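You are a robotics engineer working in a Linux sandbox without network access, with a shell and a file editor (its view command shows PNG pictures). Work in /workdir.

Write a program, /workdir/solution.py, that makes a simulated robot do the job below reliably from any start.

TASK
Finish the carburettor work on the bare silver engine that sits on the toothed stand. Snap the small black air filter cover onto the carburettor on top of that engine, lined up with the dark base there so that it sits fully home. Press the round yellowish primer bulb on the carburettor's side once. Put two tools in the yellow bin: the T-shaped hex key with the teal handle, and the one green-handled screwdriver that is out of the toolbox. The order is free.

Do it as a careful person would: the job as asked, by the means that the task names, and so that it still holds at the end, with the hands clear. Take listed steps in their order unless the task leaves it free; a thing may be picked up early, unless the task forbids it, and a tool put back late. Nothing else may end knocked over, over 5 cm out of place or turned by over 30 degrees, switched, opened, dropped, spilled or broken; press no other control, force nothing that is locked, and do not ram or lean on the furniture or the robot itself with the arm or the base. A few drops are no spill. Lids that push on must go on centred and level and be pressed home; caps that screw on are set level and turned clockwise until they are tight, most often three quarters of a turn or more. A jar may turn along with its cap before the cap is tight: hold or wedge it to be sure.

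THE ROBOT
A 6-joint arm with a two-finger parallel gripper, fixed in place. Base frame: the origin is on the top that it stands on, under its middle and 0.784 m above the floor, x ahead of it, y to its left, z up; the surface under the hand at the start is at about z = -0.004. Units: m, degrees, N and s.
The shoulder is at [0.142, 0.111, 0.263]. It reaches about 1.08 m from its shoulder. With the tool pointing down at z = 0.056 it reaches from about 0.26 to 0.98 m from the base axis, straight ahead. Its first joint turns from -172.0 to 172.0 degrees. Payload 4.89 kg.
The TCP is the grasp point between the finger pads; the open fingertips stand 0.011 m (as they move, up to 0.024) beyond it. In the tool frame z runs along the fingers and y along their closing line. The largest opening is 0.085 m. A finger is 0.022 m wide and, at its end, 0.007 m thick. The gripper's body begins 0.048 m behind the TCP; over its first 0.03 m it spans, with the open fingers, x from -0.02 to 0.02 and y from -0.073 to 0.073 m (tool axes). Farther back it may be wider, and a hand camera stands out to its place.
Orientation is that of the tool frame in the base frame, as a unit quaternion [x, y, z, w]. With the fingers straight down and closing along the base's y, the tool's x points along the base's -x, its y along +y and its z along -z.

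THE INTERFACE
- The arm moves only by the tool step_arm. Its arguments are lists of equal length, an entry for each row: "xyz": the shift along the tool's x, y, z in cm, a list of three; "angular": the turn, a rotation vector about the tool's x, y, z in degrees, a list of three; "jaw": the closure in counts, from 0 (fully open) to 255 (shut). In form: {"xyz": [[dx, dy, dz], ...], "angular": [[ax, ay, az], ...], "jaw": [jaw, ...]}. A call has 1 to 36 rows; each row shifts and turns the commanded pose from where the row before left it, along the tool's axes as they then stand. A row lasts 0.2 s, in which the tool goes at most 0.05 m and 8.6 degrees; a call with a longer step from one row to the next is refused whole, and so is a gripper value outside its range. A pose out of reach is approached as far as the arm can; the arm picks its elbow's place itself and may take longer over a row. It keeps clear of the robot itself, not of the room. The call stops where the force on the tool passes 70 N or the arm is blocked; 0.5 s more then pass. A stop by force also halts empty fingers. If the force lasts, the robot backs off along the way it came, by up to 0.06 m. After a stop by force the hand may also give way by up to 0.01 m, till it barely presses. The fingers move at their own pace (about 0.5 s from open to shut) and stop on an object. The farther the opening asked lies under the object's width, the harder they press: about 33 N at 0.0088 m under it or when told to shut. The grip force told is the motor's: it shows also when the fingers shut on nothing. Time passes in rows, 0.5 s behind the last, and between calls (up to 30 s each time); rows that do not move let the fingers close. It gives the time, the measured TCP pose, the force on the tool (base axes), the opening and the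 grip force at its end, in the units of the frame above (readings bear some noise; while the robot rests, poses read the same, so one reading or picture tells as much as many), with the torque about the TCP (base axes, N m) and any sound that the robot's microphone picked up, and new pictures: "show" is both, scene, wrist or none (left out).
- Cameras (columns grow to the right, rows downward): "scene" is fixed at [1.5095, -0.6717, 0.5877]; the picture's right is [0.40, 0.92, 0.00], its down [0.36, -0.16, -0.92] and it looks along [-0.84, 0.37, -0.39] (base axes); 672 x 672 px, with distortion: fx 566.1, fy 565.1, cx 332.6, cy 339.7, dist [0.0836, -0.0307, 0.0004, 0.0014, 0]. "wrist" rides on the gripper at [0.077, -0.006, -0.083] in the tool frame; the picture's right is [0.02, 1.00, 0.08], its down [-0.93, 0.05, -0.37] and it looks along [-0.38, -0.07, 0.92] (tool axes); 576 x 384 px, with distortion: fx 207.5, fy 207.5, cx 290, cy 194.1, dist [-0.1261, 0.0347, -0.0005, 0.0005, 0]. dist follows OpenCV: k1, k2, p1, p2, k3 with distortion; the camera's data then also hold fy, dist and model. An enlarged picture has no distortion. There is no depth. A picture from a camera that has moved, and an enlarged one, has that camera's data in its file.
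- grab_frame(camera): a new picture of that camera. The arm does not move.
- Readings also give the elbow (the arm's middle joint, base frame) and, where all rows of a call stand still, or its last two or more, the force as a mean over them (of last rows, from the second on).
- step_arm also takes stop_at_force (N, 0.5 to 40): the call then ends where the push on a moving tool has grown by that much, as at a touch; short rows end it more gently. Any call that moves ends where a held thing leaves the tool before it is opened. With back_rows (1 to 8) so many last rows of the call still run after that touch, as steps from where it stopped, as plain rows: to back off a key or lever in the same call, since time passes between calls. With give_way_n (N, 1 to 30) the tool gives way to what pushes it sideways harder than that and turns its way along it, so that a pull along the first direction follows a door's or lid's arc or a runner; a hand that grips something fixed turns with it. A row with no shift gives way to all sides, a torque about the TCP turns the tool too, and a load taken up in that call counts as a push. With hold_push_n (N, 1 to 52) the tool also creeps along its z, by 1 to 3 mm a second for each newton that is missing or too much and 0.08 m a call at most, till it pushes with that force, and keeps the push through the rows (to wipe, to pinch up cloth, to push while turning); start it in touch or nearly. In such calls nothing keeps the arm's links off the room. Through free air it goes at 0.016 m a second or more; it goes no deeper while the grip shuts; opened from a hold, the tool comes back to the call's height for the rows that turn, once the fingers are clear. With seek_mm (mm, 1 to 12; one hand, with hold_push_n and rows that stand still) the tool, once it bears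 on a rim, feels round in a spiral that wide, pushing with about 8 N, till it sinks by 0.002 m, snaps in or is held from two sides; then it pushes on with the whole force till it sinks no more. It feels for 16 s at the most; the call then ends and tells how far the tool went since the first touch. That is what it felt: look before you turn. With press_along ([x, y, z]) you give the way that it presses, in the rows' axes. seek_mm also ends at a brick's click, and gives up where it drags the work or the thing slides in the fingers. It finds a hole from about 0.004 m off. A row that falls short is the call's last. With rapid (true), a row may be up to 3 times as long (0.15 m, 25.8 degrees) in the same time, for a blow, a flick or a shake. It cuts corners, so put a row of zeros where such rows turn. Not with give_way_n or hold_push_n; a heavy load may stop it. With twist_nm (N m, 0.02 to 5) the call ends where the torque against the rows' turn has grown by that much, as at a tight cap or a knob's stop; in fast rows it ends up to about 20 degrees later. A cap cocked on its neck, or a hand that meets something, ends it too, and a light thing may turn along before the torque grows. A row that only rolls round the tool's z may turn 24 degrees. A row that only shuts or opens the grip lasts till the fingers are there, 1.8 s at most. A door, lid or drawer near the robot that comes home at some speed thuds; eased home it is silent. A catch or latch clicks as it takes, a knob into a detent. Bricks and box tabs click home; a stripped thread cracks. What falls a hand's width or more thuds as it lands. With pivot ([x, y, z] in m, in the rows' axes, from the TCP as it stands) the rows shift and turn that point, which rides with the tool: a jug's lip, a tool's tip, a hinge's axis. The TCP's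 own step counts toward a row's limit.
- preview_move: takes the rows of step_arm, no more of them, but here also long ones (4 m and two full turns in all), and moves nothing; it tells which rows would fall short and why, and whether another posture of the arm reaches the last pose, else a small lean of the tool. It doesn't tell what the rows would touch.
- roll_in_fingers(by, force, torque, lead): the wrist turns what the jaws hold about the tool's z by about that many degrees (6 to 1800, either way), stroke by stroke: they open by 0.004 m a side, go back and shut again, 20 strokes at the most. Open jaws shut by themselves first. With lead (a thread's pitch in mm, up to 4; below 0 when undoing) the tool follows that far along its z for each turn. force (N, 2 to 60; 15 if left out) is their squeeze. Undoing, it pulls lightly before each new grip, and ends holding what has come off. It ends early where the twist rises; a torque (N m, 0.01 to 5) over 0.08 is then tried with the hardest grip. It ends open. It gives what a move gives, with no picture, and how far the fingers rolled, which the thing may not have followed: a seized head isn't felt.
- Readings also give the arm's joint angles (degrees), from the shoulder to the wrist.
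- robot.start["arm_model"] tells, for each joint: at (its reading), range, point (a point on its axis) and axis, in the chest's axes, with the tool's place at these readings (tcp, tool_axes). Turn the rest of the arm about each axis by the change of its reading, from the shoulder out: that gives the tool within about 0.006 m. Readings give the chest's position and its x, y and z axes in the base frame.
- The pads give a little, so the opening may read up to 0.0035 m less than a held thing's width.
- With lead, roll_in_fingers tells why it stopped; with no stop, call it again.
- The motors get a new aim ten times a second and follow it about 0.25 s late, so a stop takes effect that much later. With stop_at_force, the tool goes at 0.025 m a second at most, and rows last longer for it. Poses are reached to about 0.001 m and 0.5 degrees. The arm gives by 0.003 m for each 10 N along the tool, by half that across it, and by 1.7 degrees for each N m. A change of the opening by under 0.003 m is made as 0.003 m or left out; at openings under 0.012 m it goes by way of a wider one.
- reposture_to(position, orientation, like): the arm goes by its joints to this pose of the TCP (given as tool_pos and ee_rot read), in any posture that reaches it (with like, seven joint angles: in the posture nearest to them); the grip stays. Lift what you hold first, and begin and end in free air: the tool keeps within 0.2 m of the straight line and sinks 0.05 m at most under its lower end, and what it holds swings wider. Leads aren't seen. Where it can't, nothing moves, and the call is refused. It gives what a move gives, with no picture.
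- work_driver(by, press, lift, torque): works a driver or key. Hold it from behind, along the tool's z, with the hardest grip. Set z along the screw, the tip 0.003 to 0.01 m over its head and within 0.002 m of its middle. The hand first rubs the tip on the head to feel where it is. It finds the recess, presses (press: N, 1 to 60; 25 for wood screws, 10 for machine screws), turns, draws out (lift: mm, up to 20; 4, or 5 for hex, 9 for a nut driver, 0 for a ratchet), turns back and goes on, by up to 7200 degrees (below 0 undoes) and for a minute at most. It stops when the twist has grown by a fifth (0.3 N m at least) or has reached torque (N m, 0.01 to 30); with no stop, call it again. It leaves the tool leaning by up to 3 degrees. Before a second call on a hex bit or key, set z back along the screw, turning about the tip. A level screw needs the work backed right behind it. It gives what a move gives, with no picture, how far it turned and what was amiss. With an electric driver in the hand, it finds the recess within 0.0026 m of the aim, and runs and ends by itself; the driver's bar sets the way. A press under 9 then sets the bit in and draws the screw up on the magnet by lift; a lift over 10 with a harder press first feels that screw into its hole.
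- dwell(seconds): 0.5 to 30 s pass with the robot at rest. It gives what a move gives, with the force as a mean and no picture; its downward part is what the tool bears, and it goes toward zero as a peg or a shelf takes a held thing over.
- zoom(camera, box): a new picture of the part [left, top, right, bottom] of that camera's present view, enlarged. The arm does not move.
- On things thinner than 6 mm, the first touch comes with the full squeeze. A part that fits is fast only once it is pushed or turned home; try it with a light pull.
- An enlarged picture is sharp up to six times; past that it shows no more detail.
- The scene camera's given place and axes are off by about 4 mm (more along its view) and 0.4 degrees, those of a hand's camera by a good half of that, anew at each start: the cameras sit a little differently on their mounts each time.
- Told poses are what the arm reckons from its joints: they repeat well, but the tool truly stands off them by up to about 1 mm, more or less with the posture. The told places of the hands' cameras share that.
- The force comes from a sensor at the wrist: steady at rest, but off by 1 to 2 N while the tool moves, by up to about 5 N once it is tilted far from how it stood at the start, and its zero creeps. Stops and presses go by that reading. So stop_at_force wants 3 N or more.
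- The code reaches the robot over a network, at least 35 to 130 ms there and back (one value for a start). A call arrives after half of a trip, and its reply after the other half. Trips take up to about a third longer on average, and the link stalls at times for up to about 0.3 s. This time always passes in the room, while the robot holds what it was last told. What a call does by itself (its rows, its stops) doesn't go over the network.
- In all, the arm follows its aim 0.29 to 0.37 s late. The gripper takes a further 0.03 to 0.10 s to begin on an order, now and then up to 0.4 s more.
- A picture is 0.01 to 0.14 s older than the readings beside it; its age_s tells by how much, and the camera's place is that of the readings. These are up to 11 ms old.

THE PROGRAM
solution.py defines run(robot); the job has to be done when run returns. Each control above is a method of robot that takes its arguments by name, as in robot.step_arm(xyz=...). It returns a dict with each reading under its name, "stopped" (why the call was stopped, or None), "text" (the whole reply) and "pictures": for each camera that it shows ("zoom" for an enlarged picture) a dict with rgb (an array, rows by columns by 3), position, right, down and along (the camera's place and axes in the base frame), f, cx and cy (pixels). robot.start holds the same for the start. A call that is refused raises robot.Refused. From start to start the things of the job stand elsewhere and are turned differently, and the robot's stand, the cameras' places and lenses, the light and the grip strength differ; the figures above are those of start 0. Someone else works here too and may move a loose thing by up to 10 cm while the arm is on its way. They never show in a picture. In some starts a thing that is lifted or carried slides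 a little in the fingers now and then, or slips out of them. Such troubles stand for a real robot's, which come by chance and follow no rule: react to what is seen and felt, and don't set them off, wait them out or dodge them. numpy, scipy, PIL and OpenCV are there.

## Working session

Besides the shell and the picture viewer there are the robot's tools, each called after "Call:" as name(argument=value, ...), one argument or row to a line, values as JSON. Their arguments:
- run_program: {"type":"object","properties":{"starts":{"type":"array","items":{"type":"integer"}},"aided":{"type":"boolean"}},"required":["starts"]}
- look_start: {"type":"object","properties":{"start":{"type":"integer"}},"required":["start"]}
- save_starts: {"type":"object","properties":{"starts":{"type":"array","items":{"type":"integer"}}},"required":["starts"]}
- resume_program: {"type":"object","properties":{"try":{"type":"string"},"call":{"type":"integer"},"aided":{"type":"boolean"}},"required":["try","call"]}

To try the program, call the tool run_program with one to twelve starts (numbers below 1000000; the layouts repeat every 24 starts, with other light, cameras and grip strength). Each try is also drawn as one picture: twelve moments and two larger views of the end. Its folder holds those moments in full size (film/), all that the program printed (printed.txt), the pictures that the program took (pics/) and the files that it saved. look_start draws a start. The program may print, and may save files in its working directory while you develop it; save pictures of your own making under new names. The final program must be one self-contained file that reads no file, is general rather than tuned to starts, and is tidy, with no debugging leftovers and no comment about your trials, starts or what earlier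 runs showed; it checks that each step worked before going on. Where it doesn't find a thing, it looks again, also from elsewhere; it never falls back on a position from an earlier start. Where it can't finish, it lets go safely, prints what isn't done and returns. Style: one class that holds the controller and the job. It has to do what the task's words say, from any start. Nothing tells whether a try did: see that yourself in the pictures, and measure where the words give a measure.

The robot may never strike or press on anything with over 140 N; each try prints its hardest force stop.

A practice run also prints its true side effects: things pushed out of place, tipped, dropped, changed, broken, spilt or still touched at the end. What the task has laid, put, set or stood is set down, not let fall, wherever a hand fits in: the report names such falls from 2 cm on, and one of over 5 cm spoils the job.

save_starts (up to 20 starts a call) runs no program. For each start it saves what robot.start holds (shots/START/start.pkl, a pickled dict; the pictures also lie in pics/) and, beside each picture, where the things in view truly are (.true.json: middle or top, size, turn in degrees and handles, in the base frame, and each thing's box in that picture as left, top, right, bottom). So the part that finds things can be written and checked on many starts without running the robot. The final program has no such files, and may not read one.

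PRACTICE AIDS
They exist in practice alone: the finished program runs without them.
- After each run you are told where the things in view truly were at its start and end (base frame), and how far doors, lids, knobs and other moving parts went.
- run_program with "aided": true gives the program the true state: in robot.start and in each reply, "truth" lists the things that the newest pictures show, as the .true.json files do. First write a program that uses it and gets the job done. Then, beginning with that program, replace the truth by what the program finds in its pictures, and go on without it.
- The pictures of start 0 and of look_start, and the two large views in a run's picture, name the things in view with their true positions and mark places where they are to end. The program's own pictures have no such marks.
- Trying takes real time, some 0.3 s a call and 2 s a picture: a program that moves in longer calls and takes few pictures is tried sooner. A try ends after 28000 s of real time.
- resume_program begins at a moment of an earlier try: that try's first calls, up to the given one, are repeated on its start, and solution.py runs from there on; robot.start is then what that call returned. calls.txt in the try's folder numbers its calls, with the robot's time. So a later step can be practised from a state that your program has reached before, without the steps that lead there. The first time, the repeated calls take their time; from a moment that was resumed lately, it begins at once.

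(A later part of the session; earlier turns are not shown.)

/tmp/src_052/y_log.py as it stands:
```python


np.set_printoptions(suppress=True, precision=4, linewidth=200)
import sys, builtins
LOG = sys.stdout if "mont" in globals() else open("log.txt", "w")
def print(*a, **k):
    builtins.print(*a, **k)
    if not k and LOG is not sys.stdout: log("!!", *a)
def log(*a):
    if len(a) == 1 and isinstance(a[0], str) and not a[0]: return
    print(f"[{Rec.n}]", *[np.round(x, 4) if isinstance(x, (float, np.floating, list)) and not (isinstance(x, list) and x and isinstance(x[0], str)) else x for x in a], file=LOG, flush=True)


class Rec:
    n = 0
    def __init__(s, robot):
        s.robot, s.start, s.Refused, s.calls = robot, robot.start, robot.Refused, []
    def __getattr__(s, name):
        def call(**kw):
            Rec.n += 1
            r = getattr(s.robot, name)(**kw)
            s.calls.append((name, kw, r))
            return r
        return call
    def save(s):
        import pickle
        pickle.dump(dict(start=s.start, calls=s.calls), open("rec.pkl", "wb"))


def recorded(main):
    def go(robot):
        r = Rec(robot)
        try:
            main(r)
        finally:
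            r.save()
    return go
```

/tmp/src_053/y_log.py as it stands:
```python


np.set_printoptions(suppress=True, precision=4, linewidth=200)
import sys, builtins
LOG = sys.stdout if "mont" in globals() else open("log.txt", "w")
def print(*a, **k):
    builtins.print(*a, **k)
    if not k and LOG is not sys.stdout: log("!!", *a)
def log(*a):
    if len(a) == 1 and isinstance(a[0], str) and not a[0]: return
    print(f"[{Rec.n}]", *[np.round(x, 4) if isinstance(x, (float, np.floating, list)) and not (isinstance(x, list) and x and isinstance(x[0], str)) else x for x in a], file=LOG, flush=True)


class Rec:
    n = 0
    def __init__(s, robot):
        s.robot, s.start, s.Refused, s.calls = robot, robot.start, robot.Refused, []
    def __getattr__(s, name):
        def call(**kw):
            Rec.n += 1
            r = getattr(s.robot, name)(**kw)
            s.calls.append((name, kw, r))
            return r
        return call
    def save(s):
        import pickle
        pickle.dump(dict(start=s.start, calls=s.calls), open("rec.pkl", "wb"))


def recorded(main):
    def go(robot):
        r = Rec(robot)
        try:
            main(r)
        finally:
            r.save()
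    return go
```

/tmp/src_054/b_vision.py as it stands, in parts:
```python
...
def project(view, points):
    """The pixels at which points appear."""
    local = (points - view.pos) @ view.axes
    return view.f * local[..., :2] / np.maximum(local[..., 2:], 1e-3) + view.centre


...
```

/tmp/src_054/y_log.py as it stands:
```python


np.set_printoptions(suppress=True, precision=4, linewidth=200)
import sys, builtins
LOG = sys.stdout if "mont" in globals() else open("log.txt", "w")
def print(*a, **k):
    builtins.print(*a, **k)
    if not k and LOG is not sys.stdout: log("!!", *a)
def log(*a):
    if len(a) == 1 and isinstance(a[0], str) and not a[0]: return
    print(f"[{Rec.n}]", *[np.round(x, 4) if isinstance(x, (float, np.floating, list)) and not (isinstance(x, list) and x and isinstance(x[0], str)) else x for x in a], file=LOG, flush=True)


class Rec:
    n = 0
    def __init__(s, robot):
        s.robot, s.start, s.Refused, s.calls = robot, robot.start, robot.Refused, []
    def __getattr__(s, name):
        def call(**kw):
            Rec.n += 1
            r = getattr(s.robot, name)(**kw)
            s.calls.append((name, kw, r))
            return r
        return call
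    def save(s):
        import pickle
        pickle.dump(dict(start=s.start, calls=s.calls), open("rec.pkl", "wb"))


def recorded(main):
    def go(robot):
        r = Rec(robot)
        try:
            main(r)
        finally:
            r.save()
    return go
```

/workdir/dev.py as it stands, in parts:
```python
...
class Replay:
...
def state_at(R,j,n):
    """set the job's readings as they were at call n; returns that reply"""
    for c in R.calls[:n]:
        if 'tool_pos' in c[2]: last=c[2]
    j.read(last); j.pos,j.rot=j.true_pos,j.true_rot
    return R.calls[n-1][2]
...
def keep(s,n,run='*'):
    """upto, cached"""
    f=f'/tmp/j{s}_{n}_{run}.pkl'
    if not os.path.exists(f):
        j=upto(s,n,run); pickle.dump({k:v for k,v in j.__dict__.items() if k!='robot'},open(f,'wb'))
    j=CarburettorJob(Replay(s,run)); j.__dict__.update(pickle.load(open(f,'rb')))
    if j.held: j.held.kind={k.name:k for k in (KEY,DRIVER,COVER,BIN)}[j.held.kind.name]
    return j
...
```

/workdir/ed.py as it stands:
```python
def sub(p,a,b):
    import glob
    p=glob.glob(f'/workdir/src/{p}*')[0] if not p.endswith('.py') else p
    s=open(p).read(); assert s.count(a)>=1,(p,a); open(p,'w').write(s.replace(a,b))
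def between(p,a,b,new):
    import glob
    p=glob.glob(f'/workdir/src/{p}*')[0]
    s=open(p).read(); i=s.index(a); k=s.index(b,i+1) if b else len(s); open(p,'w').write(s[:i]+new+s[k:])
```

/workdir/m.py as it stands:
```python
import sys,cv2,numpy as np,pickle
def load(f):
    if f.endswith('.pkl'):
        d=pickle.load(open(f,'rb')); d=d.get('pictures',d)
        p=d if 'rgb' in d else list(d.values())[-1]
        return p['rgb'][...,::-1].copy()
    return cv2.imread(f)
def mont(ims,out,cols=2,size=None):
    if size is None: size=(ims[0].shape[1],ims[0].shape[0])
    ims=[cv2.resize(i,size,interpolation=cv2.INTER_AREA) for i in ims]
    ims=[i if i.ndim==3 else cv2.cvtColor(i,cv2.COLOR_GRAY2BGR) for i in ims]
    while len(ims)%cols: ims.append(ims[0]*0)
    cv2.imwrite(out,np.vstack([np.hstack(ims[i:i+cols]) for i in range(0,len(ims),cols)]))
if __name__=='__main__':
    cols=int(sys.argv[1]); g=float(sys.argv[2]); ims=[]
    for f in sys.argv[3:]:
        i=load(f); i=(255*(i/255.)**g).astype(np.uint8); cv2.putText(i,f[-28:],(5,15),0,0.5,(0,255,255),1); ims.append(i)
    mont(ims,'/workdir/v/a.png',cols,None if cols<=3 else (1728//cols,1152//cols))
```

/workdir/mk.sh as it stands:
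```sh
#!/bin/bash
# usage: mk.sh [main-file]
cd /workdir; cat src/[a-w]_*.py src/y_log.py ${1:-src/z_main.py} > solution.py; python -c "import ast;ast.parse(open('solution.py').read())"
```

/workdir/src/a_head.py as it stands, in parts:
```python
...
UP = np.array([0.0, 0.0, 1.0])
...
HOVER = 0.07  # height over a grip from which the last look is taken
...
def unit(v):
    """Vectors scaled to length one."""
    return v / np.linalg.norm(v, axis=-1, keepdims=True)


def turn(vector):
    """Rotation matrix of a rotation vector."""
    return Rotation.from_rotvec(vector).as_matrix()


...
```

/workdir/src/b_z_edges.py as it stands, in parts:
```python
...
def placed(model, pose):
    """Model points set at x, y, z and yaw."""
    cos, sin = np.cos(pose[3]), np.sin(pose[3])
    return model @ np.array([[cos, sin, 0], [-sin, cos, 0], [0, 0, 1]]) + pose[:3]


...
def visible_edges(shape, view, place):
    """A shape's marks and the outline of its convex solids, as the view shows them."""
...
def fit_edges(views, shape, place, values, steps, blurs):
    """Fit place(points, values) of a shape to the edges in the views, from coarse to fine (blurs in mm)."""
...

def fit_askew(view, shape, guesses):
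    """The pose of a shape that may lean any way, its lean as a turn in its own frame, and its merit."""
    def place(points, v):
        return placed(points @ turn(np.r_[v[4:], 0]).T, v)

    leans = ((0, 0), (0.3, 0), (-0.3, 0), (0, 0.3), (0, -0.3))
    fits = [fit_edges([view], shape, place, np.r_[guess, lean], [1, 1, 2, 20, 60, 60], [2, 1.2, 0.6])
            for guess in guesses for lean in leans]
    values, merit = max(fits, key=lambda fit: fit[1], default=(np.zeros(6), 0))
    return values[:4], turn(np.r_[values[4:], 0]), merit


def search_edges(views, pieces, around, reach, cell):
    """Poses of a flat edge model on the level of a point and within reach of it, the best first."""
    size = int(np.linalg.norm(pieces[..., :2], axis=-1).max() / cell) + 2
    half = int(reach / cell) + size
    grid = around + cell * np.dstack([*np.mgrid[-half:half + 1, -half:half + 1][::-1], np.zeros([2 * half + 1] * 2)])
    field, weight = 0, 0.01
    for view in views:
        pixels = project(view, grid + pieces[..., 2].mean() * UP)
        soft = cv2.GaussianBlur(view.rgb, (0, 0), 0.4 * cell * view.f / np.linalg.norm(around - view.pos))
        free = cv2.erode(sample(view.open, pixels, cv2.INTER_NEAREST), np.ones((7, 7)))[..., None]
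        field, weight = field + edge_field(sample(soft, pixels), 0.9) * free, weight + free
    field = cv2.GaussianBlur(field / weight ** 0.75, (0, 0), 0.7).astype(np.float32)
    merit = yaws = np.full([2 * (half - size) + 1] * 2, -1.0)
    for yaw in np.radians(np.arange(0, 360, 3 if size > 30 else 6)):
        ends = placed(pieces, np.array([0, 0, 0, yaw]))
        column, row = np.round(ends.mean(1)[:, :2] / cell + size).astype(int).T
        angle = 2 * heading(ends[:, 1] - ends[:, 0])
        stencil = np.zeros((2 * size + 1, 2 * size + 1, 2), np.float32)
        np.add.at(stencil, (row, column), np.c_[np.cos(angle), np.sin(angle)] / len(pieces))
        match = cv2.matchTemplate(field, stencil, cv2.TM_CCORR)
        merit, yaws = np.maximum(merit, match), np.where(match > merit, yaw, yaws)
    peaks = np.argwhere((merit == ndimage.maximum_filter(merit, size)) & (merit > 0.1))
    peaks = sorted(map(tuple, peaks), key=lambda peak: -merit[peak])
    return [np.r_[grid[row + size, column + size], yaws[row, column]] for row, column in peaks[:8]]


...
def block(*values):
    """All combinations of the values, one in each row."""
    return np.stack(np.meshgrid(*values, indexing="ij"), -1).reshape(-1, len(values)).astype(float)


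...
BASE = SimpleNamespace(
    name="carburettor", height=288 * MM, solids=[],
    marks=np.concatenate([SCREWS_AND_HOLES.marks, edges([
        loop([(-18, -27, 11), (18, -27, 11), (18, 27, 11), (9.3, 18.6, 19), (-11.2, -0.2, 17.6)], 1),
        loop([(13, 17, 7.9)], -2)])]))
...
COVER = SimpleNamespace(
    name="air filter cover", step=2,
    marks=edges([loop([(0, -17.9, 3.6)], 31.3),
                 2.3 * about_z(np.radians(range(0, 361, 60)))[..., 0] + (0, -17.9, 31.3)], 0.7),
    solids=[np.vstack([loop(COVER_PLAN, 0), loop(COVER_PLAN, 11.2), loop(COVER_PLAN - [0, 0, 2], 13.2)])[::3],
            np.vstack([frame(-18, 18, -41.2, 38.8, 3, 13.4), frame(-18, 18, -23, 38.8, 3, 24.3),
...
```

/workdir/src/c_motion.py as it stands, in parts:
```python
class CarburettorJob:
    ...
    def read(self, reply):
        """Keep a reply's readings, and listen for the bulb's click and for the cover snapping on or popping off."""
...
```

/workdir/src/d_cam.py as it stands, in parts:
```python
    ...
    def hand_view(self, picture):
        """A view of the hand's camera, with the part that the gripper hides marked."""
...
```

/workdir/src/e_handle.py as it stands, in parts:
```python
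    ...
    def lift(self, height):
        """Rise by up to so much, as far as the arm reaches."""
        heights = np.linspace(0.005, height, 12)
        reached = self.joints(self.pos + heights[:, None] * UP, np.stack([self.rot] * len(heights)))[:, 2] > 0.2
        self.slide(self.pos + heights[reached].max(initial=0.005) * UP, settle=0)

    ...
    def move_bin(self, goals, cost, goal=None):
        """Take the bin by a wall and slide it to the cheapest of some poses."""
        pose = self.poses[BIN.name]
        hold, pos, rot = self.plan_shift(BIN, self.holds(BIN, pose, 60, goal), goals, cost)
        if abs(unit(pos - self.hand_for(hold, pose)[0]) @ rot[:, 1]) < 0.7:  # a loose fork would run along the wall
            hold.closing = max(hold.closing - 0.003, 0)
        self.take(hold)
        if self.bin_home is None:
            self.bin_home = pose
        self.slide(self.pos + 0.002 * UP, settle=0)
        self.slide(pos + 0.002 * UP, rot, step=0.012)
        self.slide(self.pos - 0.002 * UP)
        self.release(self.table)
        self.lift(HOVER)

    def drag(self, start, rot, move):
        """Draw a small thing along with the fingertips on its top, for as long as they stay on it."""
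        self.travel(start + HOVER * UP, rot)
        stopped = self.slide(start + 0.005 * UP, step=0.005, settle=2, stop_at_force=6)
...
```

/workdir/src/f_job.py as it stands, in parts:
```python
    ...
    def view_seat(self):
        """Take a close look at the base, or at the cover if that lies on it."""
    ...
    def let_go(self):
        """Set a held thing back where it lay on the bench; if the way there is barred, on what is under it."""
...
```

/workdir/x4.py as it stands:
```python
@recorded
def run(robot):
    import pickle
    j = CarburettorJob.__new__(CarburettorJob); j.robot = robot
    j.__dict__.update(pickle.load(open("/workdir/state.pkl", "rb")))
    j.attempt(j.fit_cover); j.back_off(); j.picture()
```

```bash
cd /workdir && cat > t_askew.py <<'EOF'
exec(open('dev.py').read())
j=keep(330,179,'061')
R=Replay(330,'062')
ims=[]
for n in (5,88):
    r=state_at(R,j,n)
    v=j.hand_view(r['pictures']['zoom'])
    base=j.poses[BASE.name]
    g=search_edges([v],COVER.plan,base[:3],0.07,0.0014)[:3]
    def place(points, v):
        return placed(points @ turn(np.r_[v[4:], 0]).T, v)
    def place2(points, v):
        return placed((points-0.02*UP) @ turn(np.r_[v[4:], 0]).T+0.02*UP, v)
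    for P in (place,place2):
        t=time.time()
        fits = [fit_edges([v], COVER, P, np.r_[g[0]+np.r_[unit(v.pos-g[0][:3])*s[0],0], s[1:]], [1, 1, 2, 20, 60, 60], [2, 1.2, 0.6]) for s in block((-0.012,0),(-0.35,0,0.35),(-0.35,0,0.35))]
        print(time.time()-t)
        for f in fits: print(f[0],round(f[1],3))
    b=max(fits,key=lambda f:f[1])[0]
    im=v.rgb.copy()
    for e in project(v,P(visible_edges(COVER,v,lambda p:P(p,b)),b)): cv2.line(im,tuple(e[0].astype(int)),tuple(e[1].astype(int)),(255,0,0),1)
    ims.append(cv2.resize(im,(560,560)))
cv2.imwrite('v/a.png',np.hstack(ims)[...,::-1])
EOF
python t_askew.py
```

```text
2.872162103652954
[ 0.3617 -0.7822  0.2668  0.9449 -0.3394  0.0303] 0.826
[ 0.3579 -0.7849  0.2738  1.096   0.1056  0.7169] 1.061
[ 0.3579 -0.7843  0.2736  1.1245  0.1406  0.8094] 1.072
[ 0.3614 -0.7731  0.2628  0.9828  0.1468 -0.0975] 0.766
[ 0.3581 -0.7848  0.2735  1.0863  0.0915  0.7117] 1.058
[ 0.3578 -0.7844  0.2737  1.1252  0.1437  0.8099] 1.076
[ 0.3623 -0.773   0.2691  0.9502  0.3845 -0.2535] 0.58
[ 0.3605 -0.7736  0.2635  1.0213  0.2168  0.0983] 0.702
[ 0.3575 -0.7801  0.2669  1.1532  0.2666  1.022 ] 1.135
[ 0.3622 -0.7815  0.266   0.9616 -0.3991 -0.1607] 0.871
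[ 0.3579 -0.7849  0.2738  1.0958  0.1051  0.7171] 1.06
[ 0.3577 -0.7844  0.2737  1.1282  0.1473  0.8106] 1.077
[ 0.3597 -0.78    0.2738  0.9967  0.1308 -0.3123] 0.686
[ 0.3577 -0.7845  0.274   1.1267  0.1459  0.8121] 1.083
[ 0.3578 -0.7843  0.2736  1.1256  0.1441  0.8094] 1.076
[ 0.3594 -0.7825  0.2779  1.0096  0.1877 -0.1225] 0.786
[ 0.3585 -0.7847  0.2736  1.0405  0.0578  0.3367] 1.311
[ 0.3578 -0.7834  0.279   1.0534  0.3844  1.0741] 0.956
2.9882311820983887
[ 0.362  -0.7795  0.2779  1.1273 -0.0548 -0.6299] 0.434
[ 0.3625 -0.7741  0.2658  0.9713 -0.1837 -0.0504] 0.495
[ 0.3631 -0.7793  0.2731  1.056   0.0723  0.4023] 1.254
[ 0.3633 -0.7769  0.2679  0.9674  0.1203 -0.2922] 0.657
[ 0.3628 -0.7795  0.2724  1.0416  0.0597  0.3398] 1.332
[ 0.3631 -0.7793  0.2731  1.0553  0.0672  0.401 ] 1.262
[ 0.3633 -0.777   0.2636  0.9737  0.1879 -0.1049] 0.74
[ 0.3628 -0.7796  0.2725  1.042   0.0597  0.337 ] 1.317
[ 0.3628 -0.7796  0.2727  1.0439  0.0633  0.3246] 1.307
[ 0.3614 -0.7793  0.2865  0.9296 -0.3473 -0.2814] 0.383
[ 0.3604 -0.7783  0.269   0.9777 -0.1263  0.22  ] 0.95
[ 0.3628 -0.7796  0.2727  1.0418  0.0592  0.3278] 1.305
[ 0.3606 -0.7819  0.272   1.0103  0.0525  0.0212] 0.929
[ 0.3628 -0.7796  0.2725  1.0431  0.0613  0.3393] 1.326
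[ 0.3631 -0.7793  0.273   1.0545  0.0681  0.4046] 1.262
[ 0.3652 -0.7841  0.2926  1.0359  0.2353 -0.3903] 0.426
[ 0.3629 -0.7796  0.2725  1.0393  0.0562  0.3371] 1.311
[ 0.363  -0.7794  0.2732  1.0581  0.075   0.4052] 1.254
3.204455614089966
[ 0.3571 -0.7947  0.2783  0.8468  0.0014 -0.3892] 0.56
[ 0.348  -0.7863  0.2457  0.9582 -0.3031  0.1165] 0.696
[ 0.3569 -0.7962  0.2763  1.0037 -0.1185  0.6969] 0.686
[ 0.3597 -0.7917  0.2781  0.9004 -0.0094 -0.2804] 0.523
[ 0.3595 -0.7905  0.2685  0.9337  0.0623 -0.1358] 0.559
[ 0.3617 -0.7888  0.2687  0.8273 -0.03    0.3199] 0.479
[ 0.3563 -0.7901  0.2761  0.7948  0.4207 -0.2025] 0.626
[ 0.3515 -0.7845  0.2642  0.8642  0.6221 -0.1541] 0.432
[ 0.3595 -0.7883  0.2749  0.8661  0.3178  0.4199] 0.49
[ 0.3573 -0.7928  0.2705  0.8186  0.0428 -0.1418] 0.524
[ 0.3532 -0.7991  0.2703  0.854  -0.0693  0.7458] 0.693
[ 0.3569 -0.7962  0.2764  1.0018 -0.1202  0.6966] 0.679
[ 0.3597 -0.792   0.2784  0.9039 -0.141  -0.2668] 0.471
[ 0.3533 -0.8     0.2774  0.9384  0.0516  0.4537] 1.251
[ 0.3513 -0.7995  0.278   1.0922  0.341   0.9393] 0.803
[ 0.3588 -0.7892  0.2819  0.8788  0.3882 -0.1306] 0.518
[ 0.3584 -0.7907  0.2829  0.9241  0.4516  0.082 ] 0.589
[ 0.3615 -0.7864  0.2787  0.8776  0.3873  0.2359] 0.517
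3.017069101333618
[ 0.3582 -0.7931  0.2655  0.8501 -0.0311 -0.4631] 0.442
[ 0.3623 -0.7882  0.2717  0.9708  0.0216  0.617 ] 0.782
[ 0.3593 -0.7935  0.2754  0.9383  0.052   0.4545] 1.242
[ 0.359  -0.7935  0.2673  0.9342  0.0472 -0.1274] 0.561
[ 0.3604 -0.7896  0.2522  0.9256 -0.0457  0.4415] 0.817
[ 0.3593 -0.7935  0.2754  0.9384  0.0517  0.4541] 1.243
[ 0.3563 -0.7913  0.262   0.8953  0.3167 -0.0105] 0.617
[ 0.3601 -0.7928  0.2737  0.8668  0.0719  0.3421] 0.715
[ 0.3577 -0.7899  0.2664  1.0314  0.2282  0.4104] 0.736
[ 0.358  -0.7929  0.2654  0.8559 -0.0331 -0.467 ] 0.449
[ 0.3593 -0.7936  0.2756  0.9387  0.0512  0.4538] 1.242
[ 0.3621 -0.7888  0.2668  0.8782 -0.0056  0.8013] 0.729
[ 0.3589 -0.7935  0.2683  0.9331  0.064  -0.1353] 0.559
[ 0.3593 -0.7936  0.2754  0.9389  0.0517  0.4527] 1.251
[ 0.3593 -0.7935  0.2755  0.9388  0.0523  0.4543] 1.244
[ 0.3591 -0.7939  0.2781  0.9287  0.0865 -0.1897] 0.54
[ 0.3593 -0.7935  0.2754  0.9382  0.0523  0.4538] 1.243
[ 0.3621 -0.7884  0.27    0.9498  0.0119  0.7497] 0.784
```

View /workdir/v/a.png

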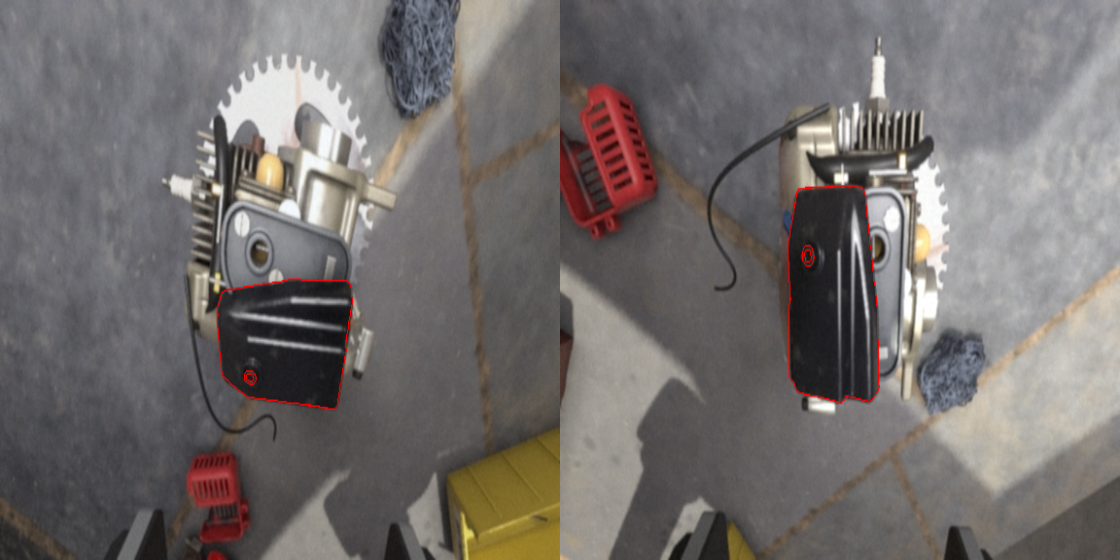

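```bash
cd /workdir && python - <<'EOF'
from ed import *
between('b_z','def fit_askew(','def search_edges(','''def fit_askew(view, shape, guesses):
    """The pose of a shape that may lean any way, its lean as a turn in its own frame, and its merit."""
    def place(points, v):
        return placed((points - 0.02 * UP) @ turn(np.r_[v[4:], 0]).T + 0.02 * UP, v)

    fits = [fit_edges([view], shape, place, np.r_[guess, lean], [1, 1, 2, 20, 60, 60], [2, 1.2, 0.6])
            for guess in guesses for lean in block((-0.35, 0, 0.35), (-0.35, 0, 0.35))]
    values, merit = max(fits, key=lambda fit: fit[1], default=(np.zeros(6), 0))
    return np.r_[place(np.zeros(3), values), values[3]], turn(np.r_[values[4:], 0]), merit


''')
sub('f_job','''            self.lift(HOVER)
            self.let_go()
            return True
''','''            self.lift(HOVER)
            self.let_go()
            self.view_seat()  # the engine may have been nudged
            return True
''')
EOF
cp /tmp/j330_179_061.pkl state.pkl; ./mk.sh x4.py
```

```text
(no output)
```

Call:
resume_program(
  try="061_start330",
  call=179,
  aided=true,
)

```text
start 330: the program ran to its end; ended at 572 s after 69 calls; force stops 0; side effects: none; picture: runs/063_start330/film.png
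truly, at the start (base frame, m): carburettor middle [0.35, -0.81, 0.262], turned -130.0 degrees; primer bulb middle [0.334, -0.849, 0.258], slid to -0.0 (shut 0.0, open 0.006); four millimetre tee hex key middle [0.033, -1.108, 0.001], turned -108.0 degrees; parts bin middle [0.1, -0.329, 0.05], turned 83.0 degrees; short green screwdriver middle [0.145, -0.731, 0.001], turned -143.0 degrees; choke lever middle [0.324, -0.784, 0.271], turned to 0.0 degrees (shut 0.0, open 40.0); stop switch wire middle [0.433, -0.753, 0.204]; left carburettor screw middle [0.35, -0.811, 0.258], turned -130.0 degrees
truly, at the end (base frame, m): carburettor middle [0.352, -0.811, 0.262], turned -130.0 degrees; primer bulb middle [0.335, -0.85, 0.258], slid to -0.0 (shut 0.0, open 0.006); four millimetre tee hex key middle [0.112, -0.312, 0.005], turned 142.0 degrees; parts bin middle [0.1, -0.329, 0.05], turned 83.0 degrees; air filter cover middle [0.351, -0.805, 0.296], turned 50.0 degrees; choke lever middle [0.325, -0.785, 0.271], turned to 0.1 degrees (shut 0.0, open 40.0); right carburettor screw middle [0.359, -0.839, 0.258], turned -130.0 degrees; throttle lever middle [0.368, -0.849, 0.258], turned to -0.0 degrees (shut 0.0, open 60.0); intake block middle [0.355, -0.826, 0.233], turned -130.0 degrees; starter cup middle [0.331, -0.795, 0.194], turned to -0.0 degrees (shut 0.0, open 360.0); bare engine middle [0.345, -0.803, 0.197], turned -130.0 degrees; stop switch wire middle [0.433, -0.753, 0.204]; spark plug middle [0.404, -0.875, 0.182], turned -130.0 degrees; sprocket engine stand middle [0.345, -0.819, 0.062], turned -95.0 degrees
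truly, parts that move: primer bulb slides from 0 (shut) to 6 (open) mm: -0 at the start, -0 to -0 on the way, -0 at the end; choke lever turns from 0 (shut) to 40 (open) degrees: 0 at the start, 0 to 0.1 on the way, 0.1 at the end; starter cup turns from 0 (shut) to 360 (open) degrees: -0 at the start, -0 to -0 on the way, -0 at the end; throttle lever turns from 0 (shut) to 60 (open) degrees: -0 at the start, -0 to -0 on the way, -0 at the end
```

```bash
cd /workdir && ./lg.sh 063 330 200; cp -r src /tmp/src_063; ./fin.sh; awk 'length>120' solution.py; grep -n 'log(' solution.py; cp solution.py /tmp/solution_063.py; cat src/b_vision.py src/c_motion.py src/z_main.py
```

```text
[3] base [ 0.3419 -0.8074  0.2868  4.4206] 0.5453
[4] cov [ 0.3636 -0.778   0.2831  1.001 ] [0.4033]
[5] askew [ 0.3585 -0.7847  0.2738  1.0391] [ 3.2359 19.4633  0.    ] 1.3383
[14] gripped cov 0.0624 [-0.48  0.86  0.68] 35.8 [0.0004 0.0004 0.0002]
[17] put down cov [ 0.0008 -0.      0.0106] [-1.79  1.85  8.18]
[23] base [ 0.3506 -0.804   0.281   4.0217] 1.2662
[28] cov [ 0.5068 -0.6744 -0.007   4.5786] 1.1712 0.9152
[28] plan cov 0.401 ((0.4010433193587497), ([-0.    ,  0.0092,  0.0204]), ([ 0.    , -0.1045, -0.9945]))
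[30] cov [ 0.5075 -0.6756 -0.007   4.5566] 1.0063 0.886
[38] gripped cov 0.0628 [0.   0.08 1.07] 35.4 [ 0.0002 -0.0001 -0.0005]
[55] cov [ 0.3508 -0.8045  0.283   0.8708] [1.1267 1.127 ]
1649 solution.py
213:    tone = cv2.GaussianBlur(np.log(rgb + np.float32(20)), (0, 0), grain)
322:        misfit = np.hypot(*(np.log(np.sqrt(12 * abs(spread[::-1]) + 1e-9) / kind.patch[:2]) * [1.5, 1]))
# ---------------------------------------------------------------- pictures

def make_view(picture):
    """A picture without lens distortion, with its camera's data and a mask of the pixels that are open to view."""
    rgb = np.ascontiguousarray(picture["rgb"], np.uint8)
    f, centre = picture["f"], np.array([picture["cx"], picture["cy"]])
    if picture.get("dist") is not None:
        lens = np.array([[f, 0, centre[0]], [0, picture.get("fy", f), centre[1]], [0, 0, 1]])
        plain = np.array([[f, 0, centre[0]], [0, f, centre[1]], [0, 0, 1]])
        rgb = cv2.undistort(rgb, lens, np.array(picture["dist"], float), None, plain)
    axes = np.array([picture["right"], picture["down"], picture["along"]], float).T
    return SimpleNamespace(rgb=rgb, f=f, centre=centre, pos=np.array(picture["position"], float), axes=axes,
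                           open=np.ones(rgb.shape[:2], np.uint8))


def remounted(view, mount):
    """The view with its camera shifted by mount[:3] and turned by mount[3:], in its own axes."""
    pos, axes = view.pos + view.axes @ mount[:3], view.axes @ turn(mount[3:])
    return SimpleNamespace(**{**vars(view), "pos": pos, "axes": axes})


def coloured(rgb, colour):
    """Which pixels have a colour; that is a list of shades, each a range of hue and a least saturation."""
    hue, saturation, value = cv2.split(cv2.cvtColor(rgb.astype(np.float32), cv2.COLOR_RGB2HSV))
    shades = [(hue > low) & (hue < high) & (saturation > least) for low, high, least in colour]
    return np.any(shades, axis=0) & (saturation * value > 11)


def project(view, points):
    """The pixels at which points appear."""
    local = (points - view.pos) @ view.axes
    return view.f * local[..., :2] / np.maximum(local[..., 2:], 1e-3) + view.centre


def rays(view, pixels):
    """The directions in which pixels look, each to a depth of one."""
    flat = (np.asarray(pixels, float) - view.centre) / view.f
    return np.concatenate([flat, np.ones_like(flat[..., :1])], -1) @ view.axes.T


def on_level(view, pixels, height):
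    """Where the pixels' rays meet a level plane."""
    ray = rays(view, pixels)
    return view.pos + ray * (height - view.pos[2]) / np.minimum(ray[..., 2:], -1e-3)


def sample(image, pixels, order=cv2.INTER_LINEAR):
    """The image at a 2-D array of pixel positions; zero outside it."""
    return cv2.remap(image, np.clip(pixels, -9, 9999).astype(np.float32), None, order)


def stereo(left, right):
    """A depth picture (zero where unknown) from two views a few centimetres apart, with its points."""
    base = right.pos - left.pos
    x = unit(base)
    y = unit(np.cross(left.axes[:, 2], x))
    scan = SimpleNamespace(f=left.f, centre=left.centre, pos=left.pos, axes=np.stack([x, y, np.cross(x, y)], 1))
    rows, columns = np.indices(left.open.shape)
    ray = rays(scan, np.stack([columns, rows], -1))
    seen = [project(view, view.pos + ray) for view in (left, right)]
    images = [np.pad(sample(view.rgb, at), ((0, 0), (80, 0), (0, 0))) for view, at in zip((left, right), seen)]
    matcher = cv2.StereoSGBM_create(0, 80, 5, P1=300, P2=1500, disp12MaxDiff=1, preFilterCap=63, uniquenessRatio=20,
                                    speckleWindowSize=80, speckleRange=1, mode=cv2.STEREO_SGBM_MODE_HH)
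    shift = matcher.compute(*images)[:, 80:] / 16
    free = [sample(view.open, at, cv2.INTER_NEAREST) > 0 for view, at in zip((left, right), seen)]
    matches = np.clip(columns - shift, 0, columns).astype(int)
    good = (shift > 4) & (columns > shift + 2) & free[0] & free[1][rows, matches]
    good &= ndimage.maximum_filter(shift, 3) - ndimage.minimum_filter(np.where(good, shift, 99), 3) < 1.5
    scan.depth = np.where(good, left.f * np.linalg.norm(base) / np.maximum(shift, 1), 0).astype(np.float32)
    scan.nearest = ndimage.minimum_filter(np.where(good, scan.depth, 9), 3) % 9
    scan.points = thinned(left.pos + ray[good] * scan.depth[good, None], 0.008, 3)
    scan.noise = 0.008 + 0.07 * ((scan.points - scan.pos) @ scan.axes[:, 2]) ** 2
    return scan


def thinned(points, cell, least=1):
    """The mean point of each cell that holds at least so many points."""
    keys = (np.floor(points / cell).astype(np.int64) + 4096) @ [2 ** 26, 2 ** 13, 1]
    _, index, count = np.unique(keys, return_inverse=True, return_counts=True)
    means = np.stack([np.bincount(index, column) for column in points.T], -1) / count[:, None]
    return means[count >= least]


def agreed(points, scans):
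    """The points that the scans confirm rather than see through; near scans count most."""
    votes = np.zeros(len(points))
    for scan in scans:
        depth = (points - scan.pos) @ scan.axes[:, 2]
        pixels = np.round(project(scan, points)).astype(int)
        within = (depth > 0.1) & (pixels >= 0).all(1) & (pixels < scan.depth.shape[::-1]).all(1)
        column, row = pixels[within].T
        depth = depth[within]
        slack = 0.008 + 0.07 * depth ** 2
        met, passed = abs(scan.depth[row, column] - depth) < slack, scan.nearest[row, column] > depth + 1.5 * slack
        votes[within] += (met - 1.5 * passed) / np.maximum(depth, 0.3) ** 2
    return points[votes > 0]


def standing(scans, table):
    """The points of what stands on the bench."""
    everything, noise = np.vstack([scan.points for scan in scans]), np.hstack([scan.noise for scan in scans])
    points = agreed(thinned(everything[(everything[:, 2] > table + noise) & (noise < 0.15)], 0.007), scans)
    near = cKDTree(everything[:, :2]).query(points[:, :2], 16)[1]
    raised = np.average(everything[near, 2] > table + 0.01, weights=noise[near] ** -2, axis=1)
    afloat = (points[:, 2] > table + 0.35) & (cKDTree(points).query_ball_point(points, 0.05, return_length=True) < 60)
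    return points[((raised > 0.7) | (points[:, 2] > table + 0.05)) & ~afloat]


class CarburettorJob:
    """Controller and job. A step that goes wrong raises RuntimeError, a thing that is not found LookupError."""

    def __init__(self, robot):
        self.robot = robot
        self.clicked = self.snapped = self.upturned = False
        self.read(robot.start)
        self.pos, self.rot = self.true_pos, self.true_rot  # the commanded pose; the true one is as measured
        self.free_force = self.force
        self.opening = 0.085
        self.table = 0.0
        self.held = None
        self.barred = []  # postures in which the arm met something
        self.cut_off = []  # postures to which the present step found no way
        self.speck = SPECK
        self.doubted = np.zeros(4)  # the pose that a last look failed to confirm
        self.poses, self.known, self.sources = {}, {}, {}  # by name: pose, points taken up, where it was picked up
        self.bin_size = self.bin_home = self.base_view = None
        self.room = self.explained = np.zeros((0, 3))
        self.tree = cKDTree(self.room)
        self.measure_arm(robot.start)
        self.way_out = [self.joints(self.pos, self.rot) + OFF_MAST]  # later on, back along the way that the arm came
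        self.set_up_cameras(robot.start["pictures"])

    # ------------------------------------------------------------ arm model

    def measure_arm(self, start):
        """Take the lengths and sideways offsets of the links from the robot's own description."""
        model = start["arm_model"]
        point, left = np.array(model["point"]), np.array(model["axis"][1])
        self.shoulder = point[0] + start["chest position"]
        self.offsets = (point - point[0]) @ left
        flat = point - np.outer(self.offsets, left)
        self.upper, self.fore = np.linalg.norm(flat[3] - flat[1]), np.linalg.norm(flat[4] - flat[3])
        self.hand = point[5, 2] - model["tcp"][2]
        self.link = np.linalg.norm((point[6] - point[5])[:2])

    def joints(self, pos, rot):
        """Pan, lift, bend, pitch, swing and roll for tool poses; NaN where they are out of reach."""
        z = rot[..., 2]
        wrist = pos - self.hand * z - self.shoulder
        with np.errstate(invalid="ignore"):
            pan = heading(wrist) - np.arcsin(self.offsets[5] / np.hypot(wrist[..., 0], wrist[..., 1]))
            out = np.stack([np.cos(pan), np.sin(pan), 0 * pan], -1)
            left = np.cross(UP, out)
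            link = unit(np.cross(z, left))
            end = wrist - self.link * link
            u, v = np.sum(end * out, -1), end[..., 2]
            bend = np.arccos((u * u + v * v - self.upper ** 2 - self.fore ** 2) / (2 * self.upper * self.fore))
        lift = np.arctan2(v, u) + np.arctan2(self.fore * np.sin(bend), self.upper + self.fore * np.cos(bend))
        pitch = np.arctan2(link[..., 2], np.sum(link * out, -1))
        swing = np.arcsin(np.sum(z * left, -1))
        roll = np.arctan2(np.sum(rot[..., 1] * link, -1), -np.sum(rot[..., 0] * link, -1))
        return np.stack([pan, lift, bend, pitch, swing, roll], -1)

    def in_range(self, q):
        """Which postures lie well within the joints' ranges and away from those that went wrong."""
        pan, _, bend, _, _, roll = np.moveaxis(np.degrees(q), -1, 0)
        spare = np.min([pan + 145, 70 - pan, bend - 14, 156 - bend, 168 - abs(roll)], axis=0)
        allowed = spare > (-3 if self.held else 0)  # a hold that was planned at a limit still has to do
        for barred in self.barred:
            allowed &= np.linalg.norm((q - barred) * JOINT_SWEEP, axis=-1) > 0.02
        return allowed

    def posture(self, q):
        """Tool position and axes, elbow, forearm's end and the arm's left for joint values."""
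        pan, lift, bend, pitch, swing, roll = np.moveaxis(q[..., None], -2, 0)
        out = np.concatenate([np.cos(pan), np.sin(pan), 0 * pan], -1)
        left = np.cross(UP, out)

        def raised(angle):
            return np.cos(angle) * out + np.sin(angle) * UP

        elbow = self.shoulder + self.upper * raised(lift)
        end = elbow + self.fore * raised(lift - bend)
        link = raised(pitch)
        z = np.cos(swing) * raised(pitch - np.pi / 2) + np.sin(swing) * left
        x = -np.cos(roll) * link - np.sin(roll) * np.cross(z, link)
        pos = end + self.offsets[5] * left + self.link * link + self.hand * z
        return pos, np.stack([x, np.cross(z, x), z], -1), elbow, end, left

    def arm_balls(self, q):
        """Centres and radii of balls that cover the arm's links."""
        pos, rot, elbow, end, left = self.posture(q)
        upper, fore, wrist = (self.offsets[i] * left for i in (1, 3, 5))
        neck = pos - self.hand * rot[..., 2]
        housing = elbow + 0.05 * (self.shoulder - elbow)
        links = [((self.shoulder + elbow) / 2 + upper, housing + upper, 0.076, 6),
                 (housing + 0.7 * upper, housing + 1.33 * upper, 0.08, 4),
                 (elbow + fore, elbow + upper, 0.06, 5),
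                 (elbow + fore, elbow + 0.14 * (end - elbow) + fore, 0.06, 3),
                 (elbow + fore, end + fore, 0.042, 16),
                 (end - 2 * fore, end + wrist, 0.056, 5),
                 (end + wrist, neck, 0.058, 3),
                 (neck, pos - 0.125 * rot[..., 2], 0.043, 6)]
        centres = np.concatenate([np.linspace(a, b, n, axis=-2) for a, b, _, n in links], -2)
        return centres, np.concatenate([[radius] * n for _, _, radius, n in links])

    def hand_balls(self, opening):
        """Balls (x, y, z, radius in the tool frame) that cover the gripper and its camera."""
        half, tip = opening / 2 / MM, tip_reach(opening) / MM
        knuckle = np.interp(half, [0, 17, 43], [54, 59, 62]), np.interp(half, [0, 17, 43], [-68, -76, -90])
        side = [(x, half + 6, tip - back, 7) for x in (-5, 5) for back in (7, 19, 31)]
        side += [(0, half + 8, tip - 46, 15), (0, 22, -68, 21), (0, 22, -90, 22), (-41, 7, -95, 15), (-41, 7, -112, 15)]
        side += [(0, y, z, 8) for y, z in np.linspace((half + 24, tip - 50), knuckle, 6)]
        side += [(24, 14, -115, 15), (-24, 14, -115, 15)]
        side = np.array(side) * MM
        camera = self.eye - 0.018 * self.eye_axes[:, 2]
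        return np.vstack([side, side * [1, -1, 1, 1], [*camera, 0.022], [0.052, 0, -0.118, 0.012]])

    def body(self, opening=None, hold=None):
        """Balls that cover the hand and what it holds."""
        hold = hold or self.held
        balls = self.hand_balls(self.width if opening is None else opening)
        if hold is None:
            return balls
        return np.vstack([balls, np.c_[hold.pos + hold.balls[:, :3] @ hold.rot.T, hold.balls[:, 3]]])

    def gap(self, centres, radii):
        """Least free distance (up to 4 cm) between each set of balls and the obstacles."""
        distance = self.tree.query(centres, distance_upper_bound=0.04 + np.max(radii))[0]
        return np.minimum((distance - radii).min(-1), 0.04)

    def clearance(self, q, balls, passing=False):
        """Free distance round the arm and round balls that ride with the tool; -1 for postures that won't do."""
        result = np.full(q.shape[:-1], -1.0)
        ok = self.in_range(q) | passing
        pos, rot = self.posture(q[ok])[:2]
        hand = pos[:, None] + balls[:, :3] @ rot.swapaxes(1, 2)
        arm, radii = self.arm_balls(q[ok])
        over_table = (arm[..., 2] - radii).min(-1) - self.table
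        off_mast = np.hstack([apart(arm, MAST) - radii, apart(hand, MAST) - balls[:, 3]]).min(-1) - 0.06
        off_column = (apart(hand, self.shoulder) - balls[:, 3]).min(-1) - 0.1
        off_things = np.minimum(self.gap(hand, balls[:, 3]), self.gap(arm, radii + 0.009))
        result[ok] = np.min([off_things, over_table, off_mast, off_column], axis=0)
        return result

    def rank(self, pos, rot, cost, balls, way, wanted=0.012, least=0.0, count=1):
        """The cheapest poses that are clear, also along a way from them: their indices and costs with crowding."""
        way = np.broadcast_to(way, pos.shape)
        entry = self.joints(pos + way, rot)
        cost = cost + sum(np.exp(-(((entry - q) * JOINT_SWEEP / 0.15) ** 2).sum(-1)) for q in self.cut_off)
        order = np.flatnonzero(self.in_range(self.joints(pos, rot)) & self.in_range(entry))
        order = order[np.argsort(cost[order], kind="stable")]
        total = np.full(len(pos), np.inf)
        for first in range(0, len(order), 600):
            live = order[first:first + 600]
            if np.sum(total < cost[live[0]]) >= count:
                break
            free = np.full(len(live), wanted)
            for share in np.linspace(0, 1, 2 + int(np.linalg.norm(way[live], axis=1).max() / 0.025)):
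                free = np.minimum(free, self.clearance(self.joints(pos[live] + share * way[live], rot[live]), balls))
                live, free = live[free > least], free[free > least]
            total[live] = cost[live] + (1 - free / wanted) ** 2
        best = np.argsort(total)[:min(count, np.isfinite(total).sum())]
        return best, total[best]

    # ------------------------------------------------------------ moving

    def read(self, reply):
        """Keep a reply's readings, and listen for the bulb's click and for the cover snapping on or popping off."""
        self.reply = reply
        self.true_pos = np.array(reply["tool_pos"])
        self.true_rot = Rotation.from_quat(reply["ee_rot"]).as_matrix()
        self.force = np.array(reply.get("mean force", reply["contact_force"]))
        self.width = reply["width"]
        heard = str(reply.get("heard"))
        self.clicked |= "click" in heard
        if "snap" in heard or "pop" in heard:
            self.snapped = heard.rfind("snap") > heard.rfind("pop")

    def rows(self, poses):
        """The arguments of step_arm that lead from the commanded pose through these poses."""
        steps = list(zip([(self.pos, self.rot)] + poses, poses))
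        jaw = int(np.clip(round(255 - self.opening / 0.085 * 255), 0, 255))
        return dict(xyz=[(100 * a[1].T @ (b[0] - a[0])).tolist() for a, b in steps],
                    angular=[Rotation.from_matrix(a[1].T @ b[1]).as_rotvec(degrees=True).tolist() for a, b in steps],
                    jaw=[jaw] * len(steps))

    def send(self, poses, **options):
        """Go through the poses, a row each. Returns why the arm stopped, or None."""
        for first in range(0, len(poses), 36):
            part = poses[first:first + 36]
            self.read(self.robot.step_arm(**self.rows(part), **options))
            astray = np.linalg.norm(self.true_pos - part[-1][0]) > 0.008 + 0.0004 * np.linalg.norm(self.force)
            stop = self.reply["stopped"] or astray and "the arm fell short"
            if "leant on" in self.reply["text"] and part[-1][0][2] <= self.pos[2]:
                stop = "the arm touched something"
                self.barred.append(self.joints(self.true_pos, self.true_rot))
            self.pos, self.rot = (self.true_pos, self.true_rot) if stop else part[-1]
            if self.held and self.width < 0.3 * self.held.width:
                name, self.held = self.held.kind.name, None
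                self.lose(name)
                raise RuntimeError(f"the {name} slipped out of the fingers")
            if stop:
                return stop
        return None

    def rest(self, rows=2):
        """Stand still for some rows."""
        return self.send([(self.pos, self.rot)] * rows)

    def set_jaw(self, opening):
        """Drive the fingers to an opening."""
        self.opening = opening
        return self.rest(1)

    def slide(self, pos, rot=None, step=0.02, settle=1, **options):
        """Move the tool along a straight line."""
        twist = Rotation.from_matrix(self.rot.T @ (self.rot if rot is None else rot)).as_rotvec()
        count = int(np.ceil(max(np.linalg.norm(pos - self.pos) / step, np.linalg.norm(twist) / 0.1, 1)))
        shares = list(np.arange(1, count + 1) / count) + [1] * settle
        return self.send([(self.pos + s * (pos - self.pos), self.rot @ turn(s * twist)) for s in shares], **options)

    def press_on(self, way, force, limit, step=1.5 * MM):
        """Edge along a way until it takes so much force. Tells whether it did before the limit."""
        for _ in range(int(limit / step) + 1):
            if (self.free_force - self.force) @ way > force:
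                return True
            if self.slide(self.pos + step * way, settle=2):
                break
        return False

    def trim(self, pos, rot):
        """Go to a pose nearby and take out what the servos leave over."""
        self.slide(pos, rot, step=0.01, settle=3)
        for _ in range(2):
            if np.linalg.norm(pos - self.true_pos) > 0.4 * MM:
                self.slide(self.pos + pos - self.true_pos, settle=3)

    def retreat(self, pos, rot):
        """Where a short straight move from a pose leads, in the freest direction and upward if in doubt."""
        ways = unit(block((-1, 0, 1), (-1, 0, 1), (0.2, 1, 2.5)))
        places = pos + ways[:, None] * np.arange(0, 0.15, 0.02)[:, None]
        q = self.joints(places, np.broadcast_to(rot, (*places.shape, 3)))
        reached = q[..., 2] > 0.2
        free = self.clearance(np.nan_to_num(q), self.body(), passing=True) * reached
        best = np.argmax(np.minimum(free, 30 * free).sum(1) + 0.01 * ways[:, 2])
        return np.vstack([pos, places[best, reached[best]]])[-1]

    def route(self, pos, rot):
        """A way through joint space to a pose: the most direct one that keeps clear, else the clearest; or None."""
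        start, goal = self.joints(self.pos, self.rot), self.joints(pos, rot)
        if not self.in_range(goal):
            return None

        def hub(q, height, radius):
            place = self.posture(q)[0]
            out = (place - self.shoulder) * FLAT
            out = unit(out) * min(max(np.linalg.norm(out), 0.36), radius)
            upright = self.joints(self.shoulder * FLAT + out + max(height, place[2]) * UP, hand_axes(0))
            return np.r_[upright[:5], q[5]]

        ways = []
        retreats = [self.joints(self.retreat(*end), end[1]) for end in ((self.pos, self.rot), (pos, rot))]
        first, last = np.clip(retreats, -2.96, 2.96)  # within the range of the roll
        for head, tail in (([start], [goal]), ([start, first], [last, goal]), ([start, *self.way_out], [last, goal])):
            ways.append(head + tail)
            for height, radius in DETOURS:
                a, b = hub(head[-1], height, radius), hub(tail[0], height, radius)
                ways += [head + via + tail for via in ([a], [b], [a, b])]
        best, least = None, -np.inf
        for way in (way for way in ways if np.isfinite(way).all()):
            q = along_line(np.array(way) * JOINT_SWEEP, 0.012) / JOINT_SWEEP
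            free = self.clearance(q, self.body(), passing=True)
            steps = np.arange(len(q))
            wanted = np.minimum.reduce([free[0] + 0.002 * steps, free[-1] + 0.002 * steps[::-1], 0.035 + 0 * steps])
            merit = (free - wanted).min()
            if merit > -0.002:
                return q
            if merit > least and (free - np.minimum(wanted, 0.003)).min() > -0.004:
                best, least = q, merit
        log("cramped route" if best is not None else "no route", np.degrees(start), np.degrees(goal), least)
        if best is None:
            self.cut_off.append(goal)
            if len(self.cut_off) > 2:
                self.thin_map()
        return best

    def travel(self, pos, rot):
        """Go to a pose round the obstacles."""
        q = self.route(pos, rot)
        if q is None:
            raise RuntimeError("no clear way for the arm")
        places, axes = self.posture(q)[:2]
        turns = Rotation.from_matrix(axes[:-1].swapaxes(1, 2) @ axes[1:]).magnitude()
        cost = np.r_[0, np.cumsum(np.maximum(np.linalg.norm(np.diff(places, axis=0), axis=1) / 0.045, turns / 0.135))]
        count = int(np.ceil(cost[-1])) + 2
        speed = np.minimum(np.minimum(np.arange(1, count + 1), np.arange(count, 0, -1)), 3)
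        at = np.cumsum(speed) / speed.sum() * cost[-1]
        poses = list(zip(*self.posture(np.stack([np.interp(at, cost, joint) for joint in q.T], -1))[:2]))
        self.way_out = []
        if stop := self.send(poses + 2 * poses[-1:]):
            self.barred.append(q[-1])
            self.way_out = q[:np.argmin(np.linalg.norm(places - self.pos, axis=1))][-5::-1]
            raise RuntimeError(f"stopped on the way: {stop}")
        self.free_force, self.way_out = self.force, q[:len(q) // 3:-1]



def run(robot):
    CarburettorJob(robot).run()
```

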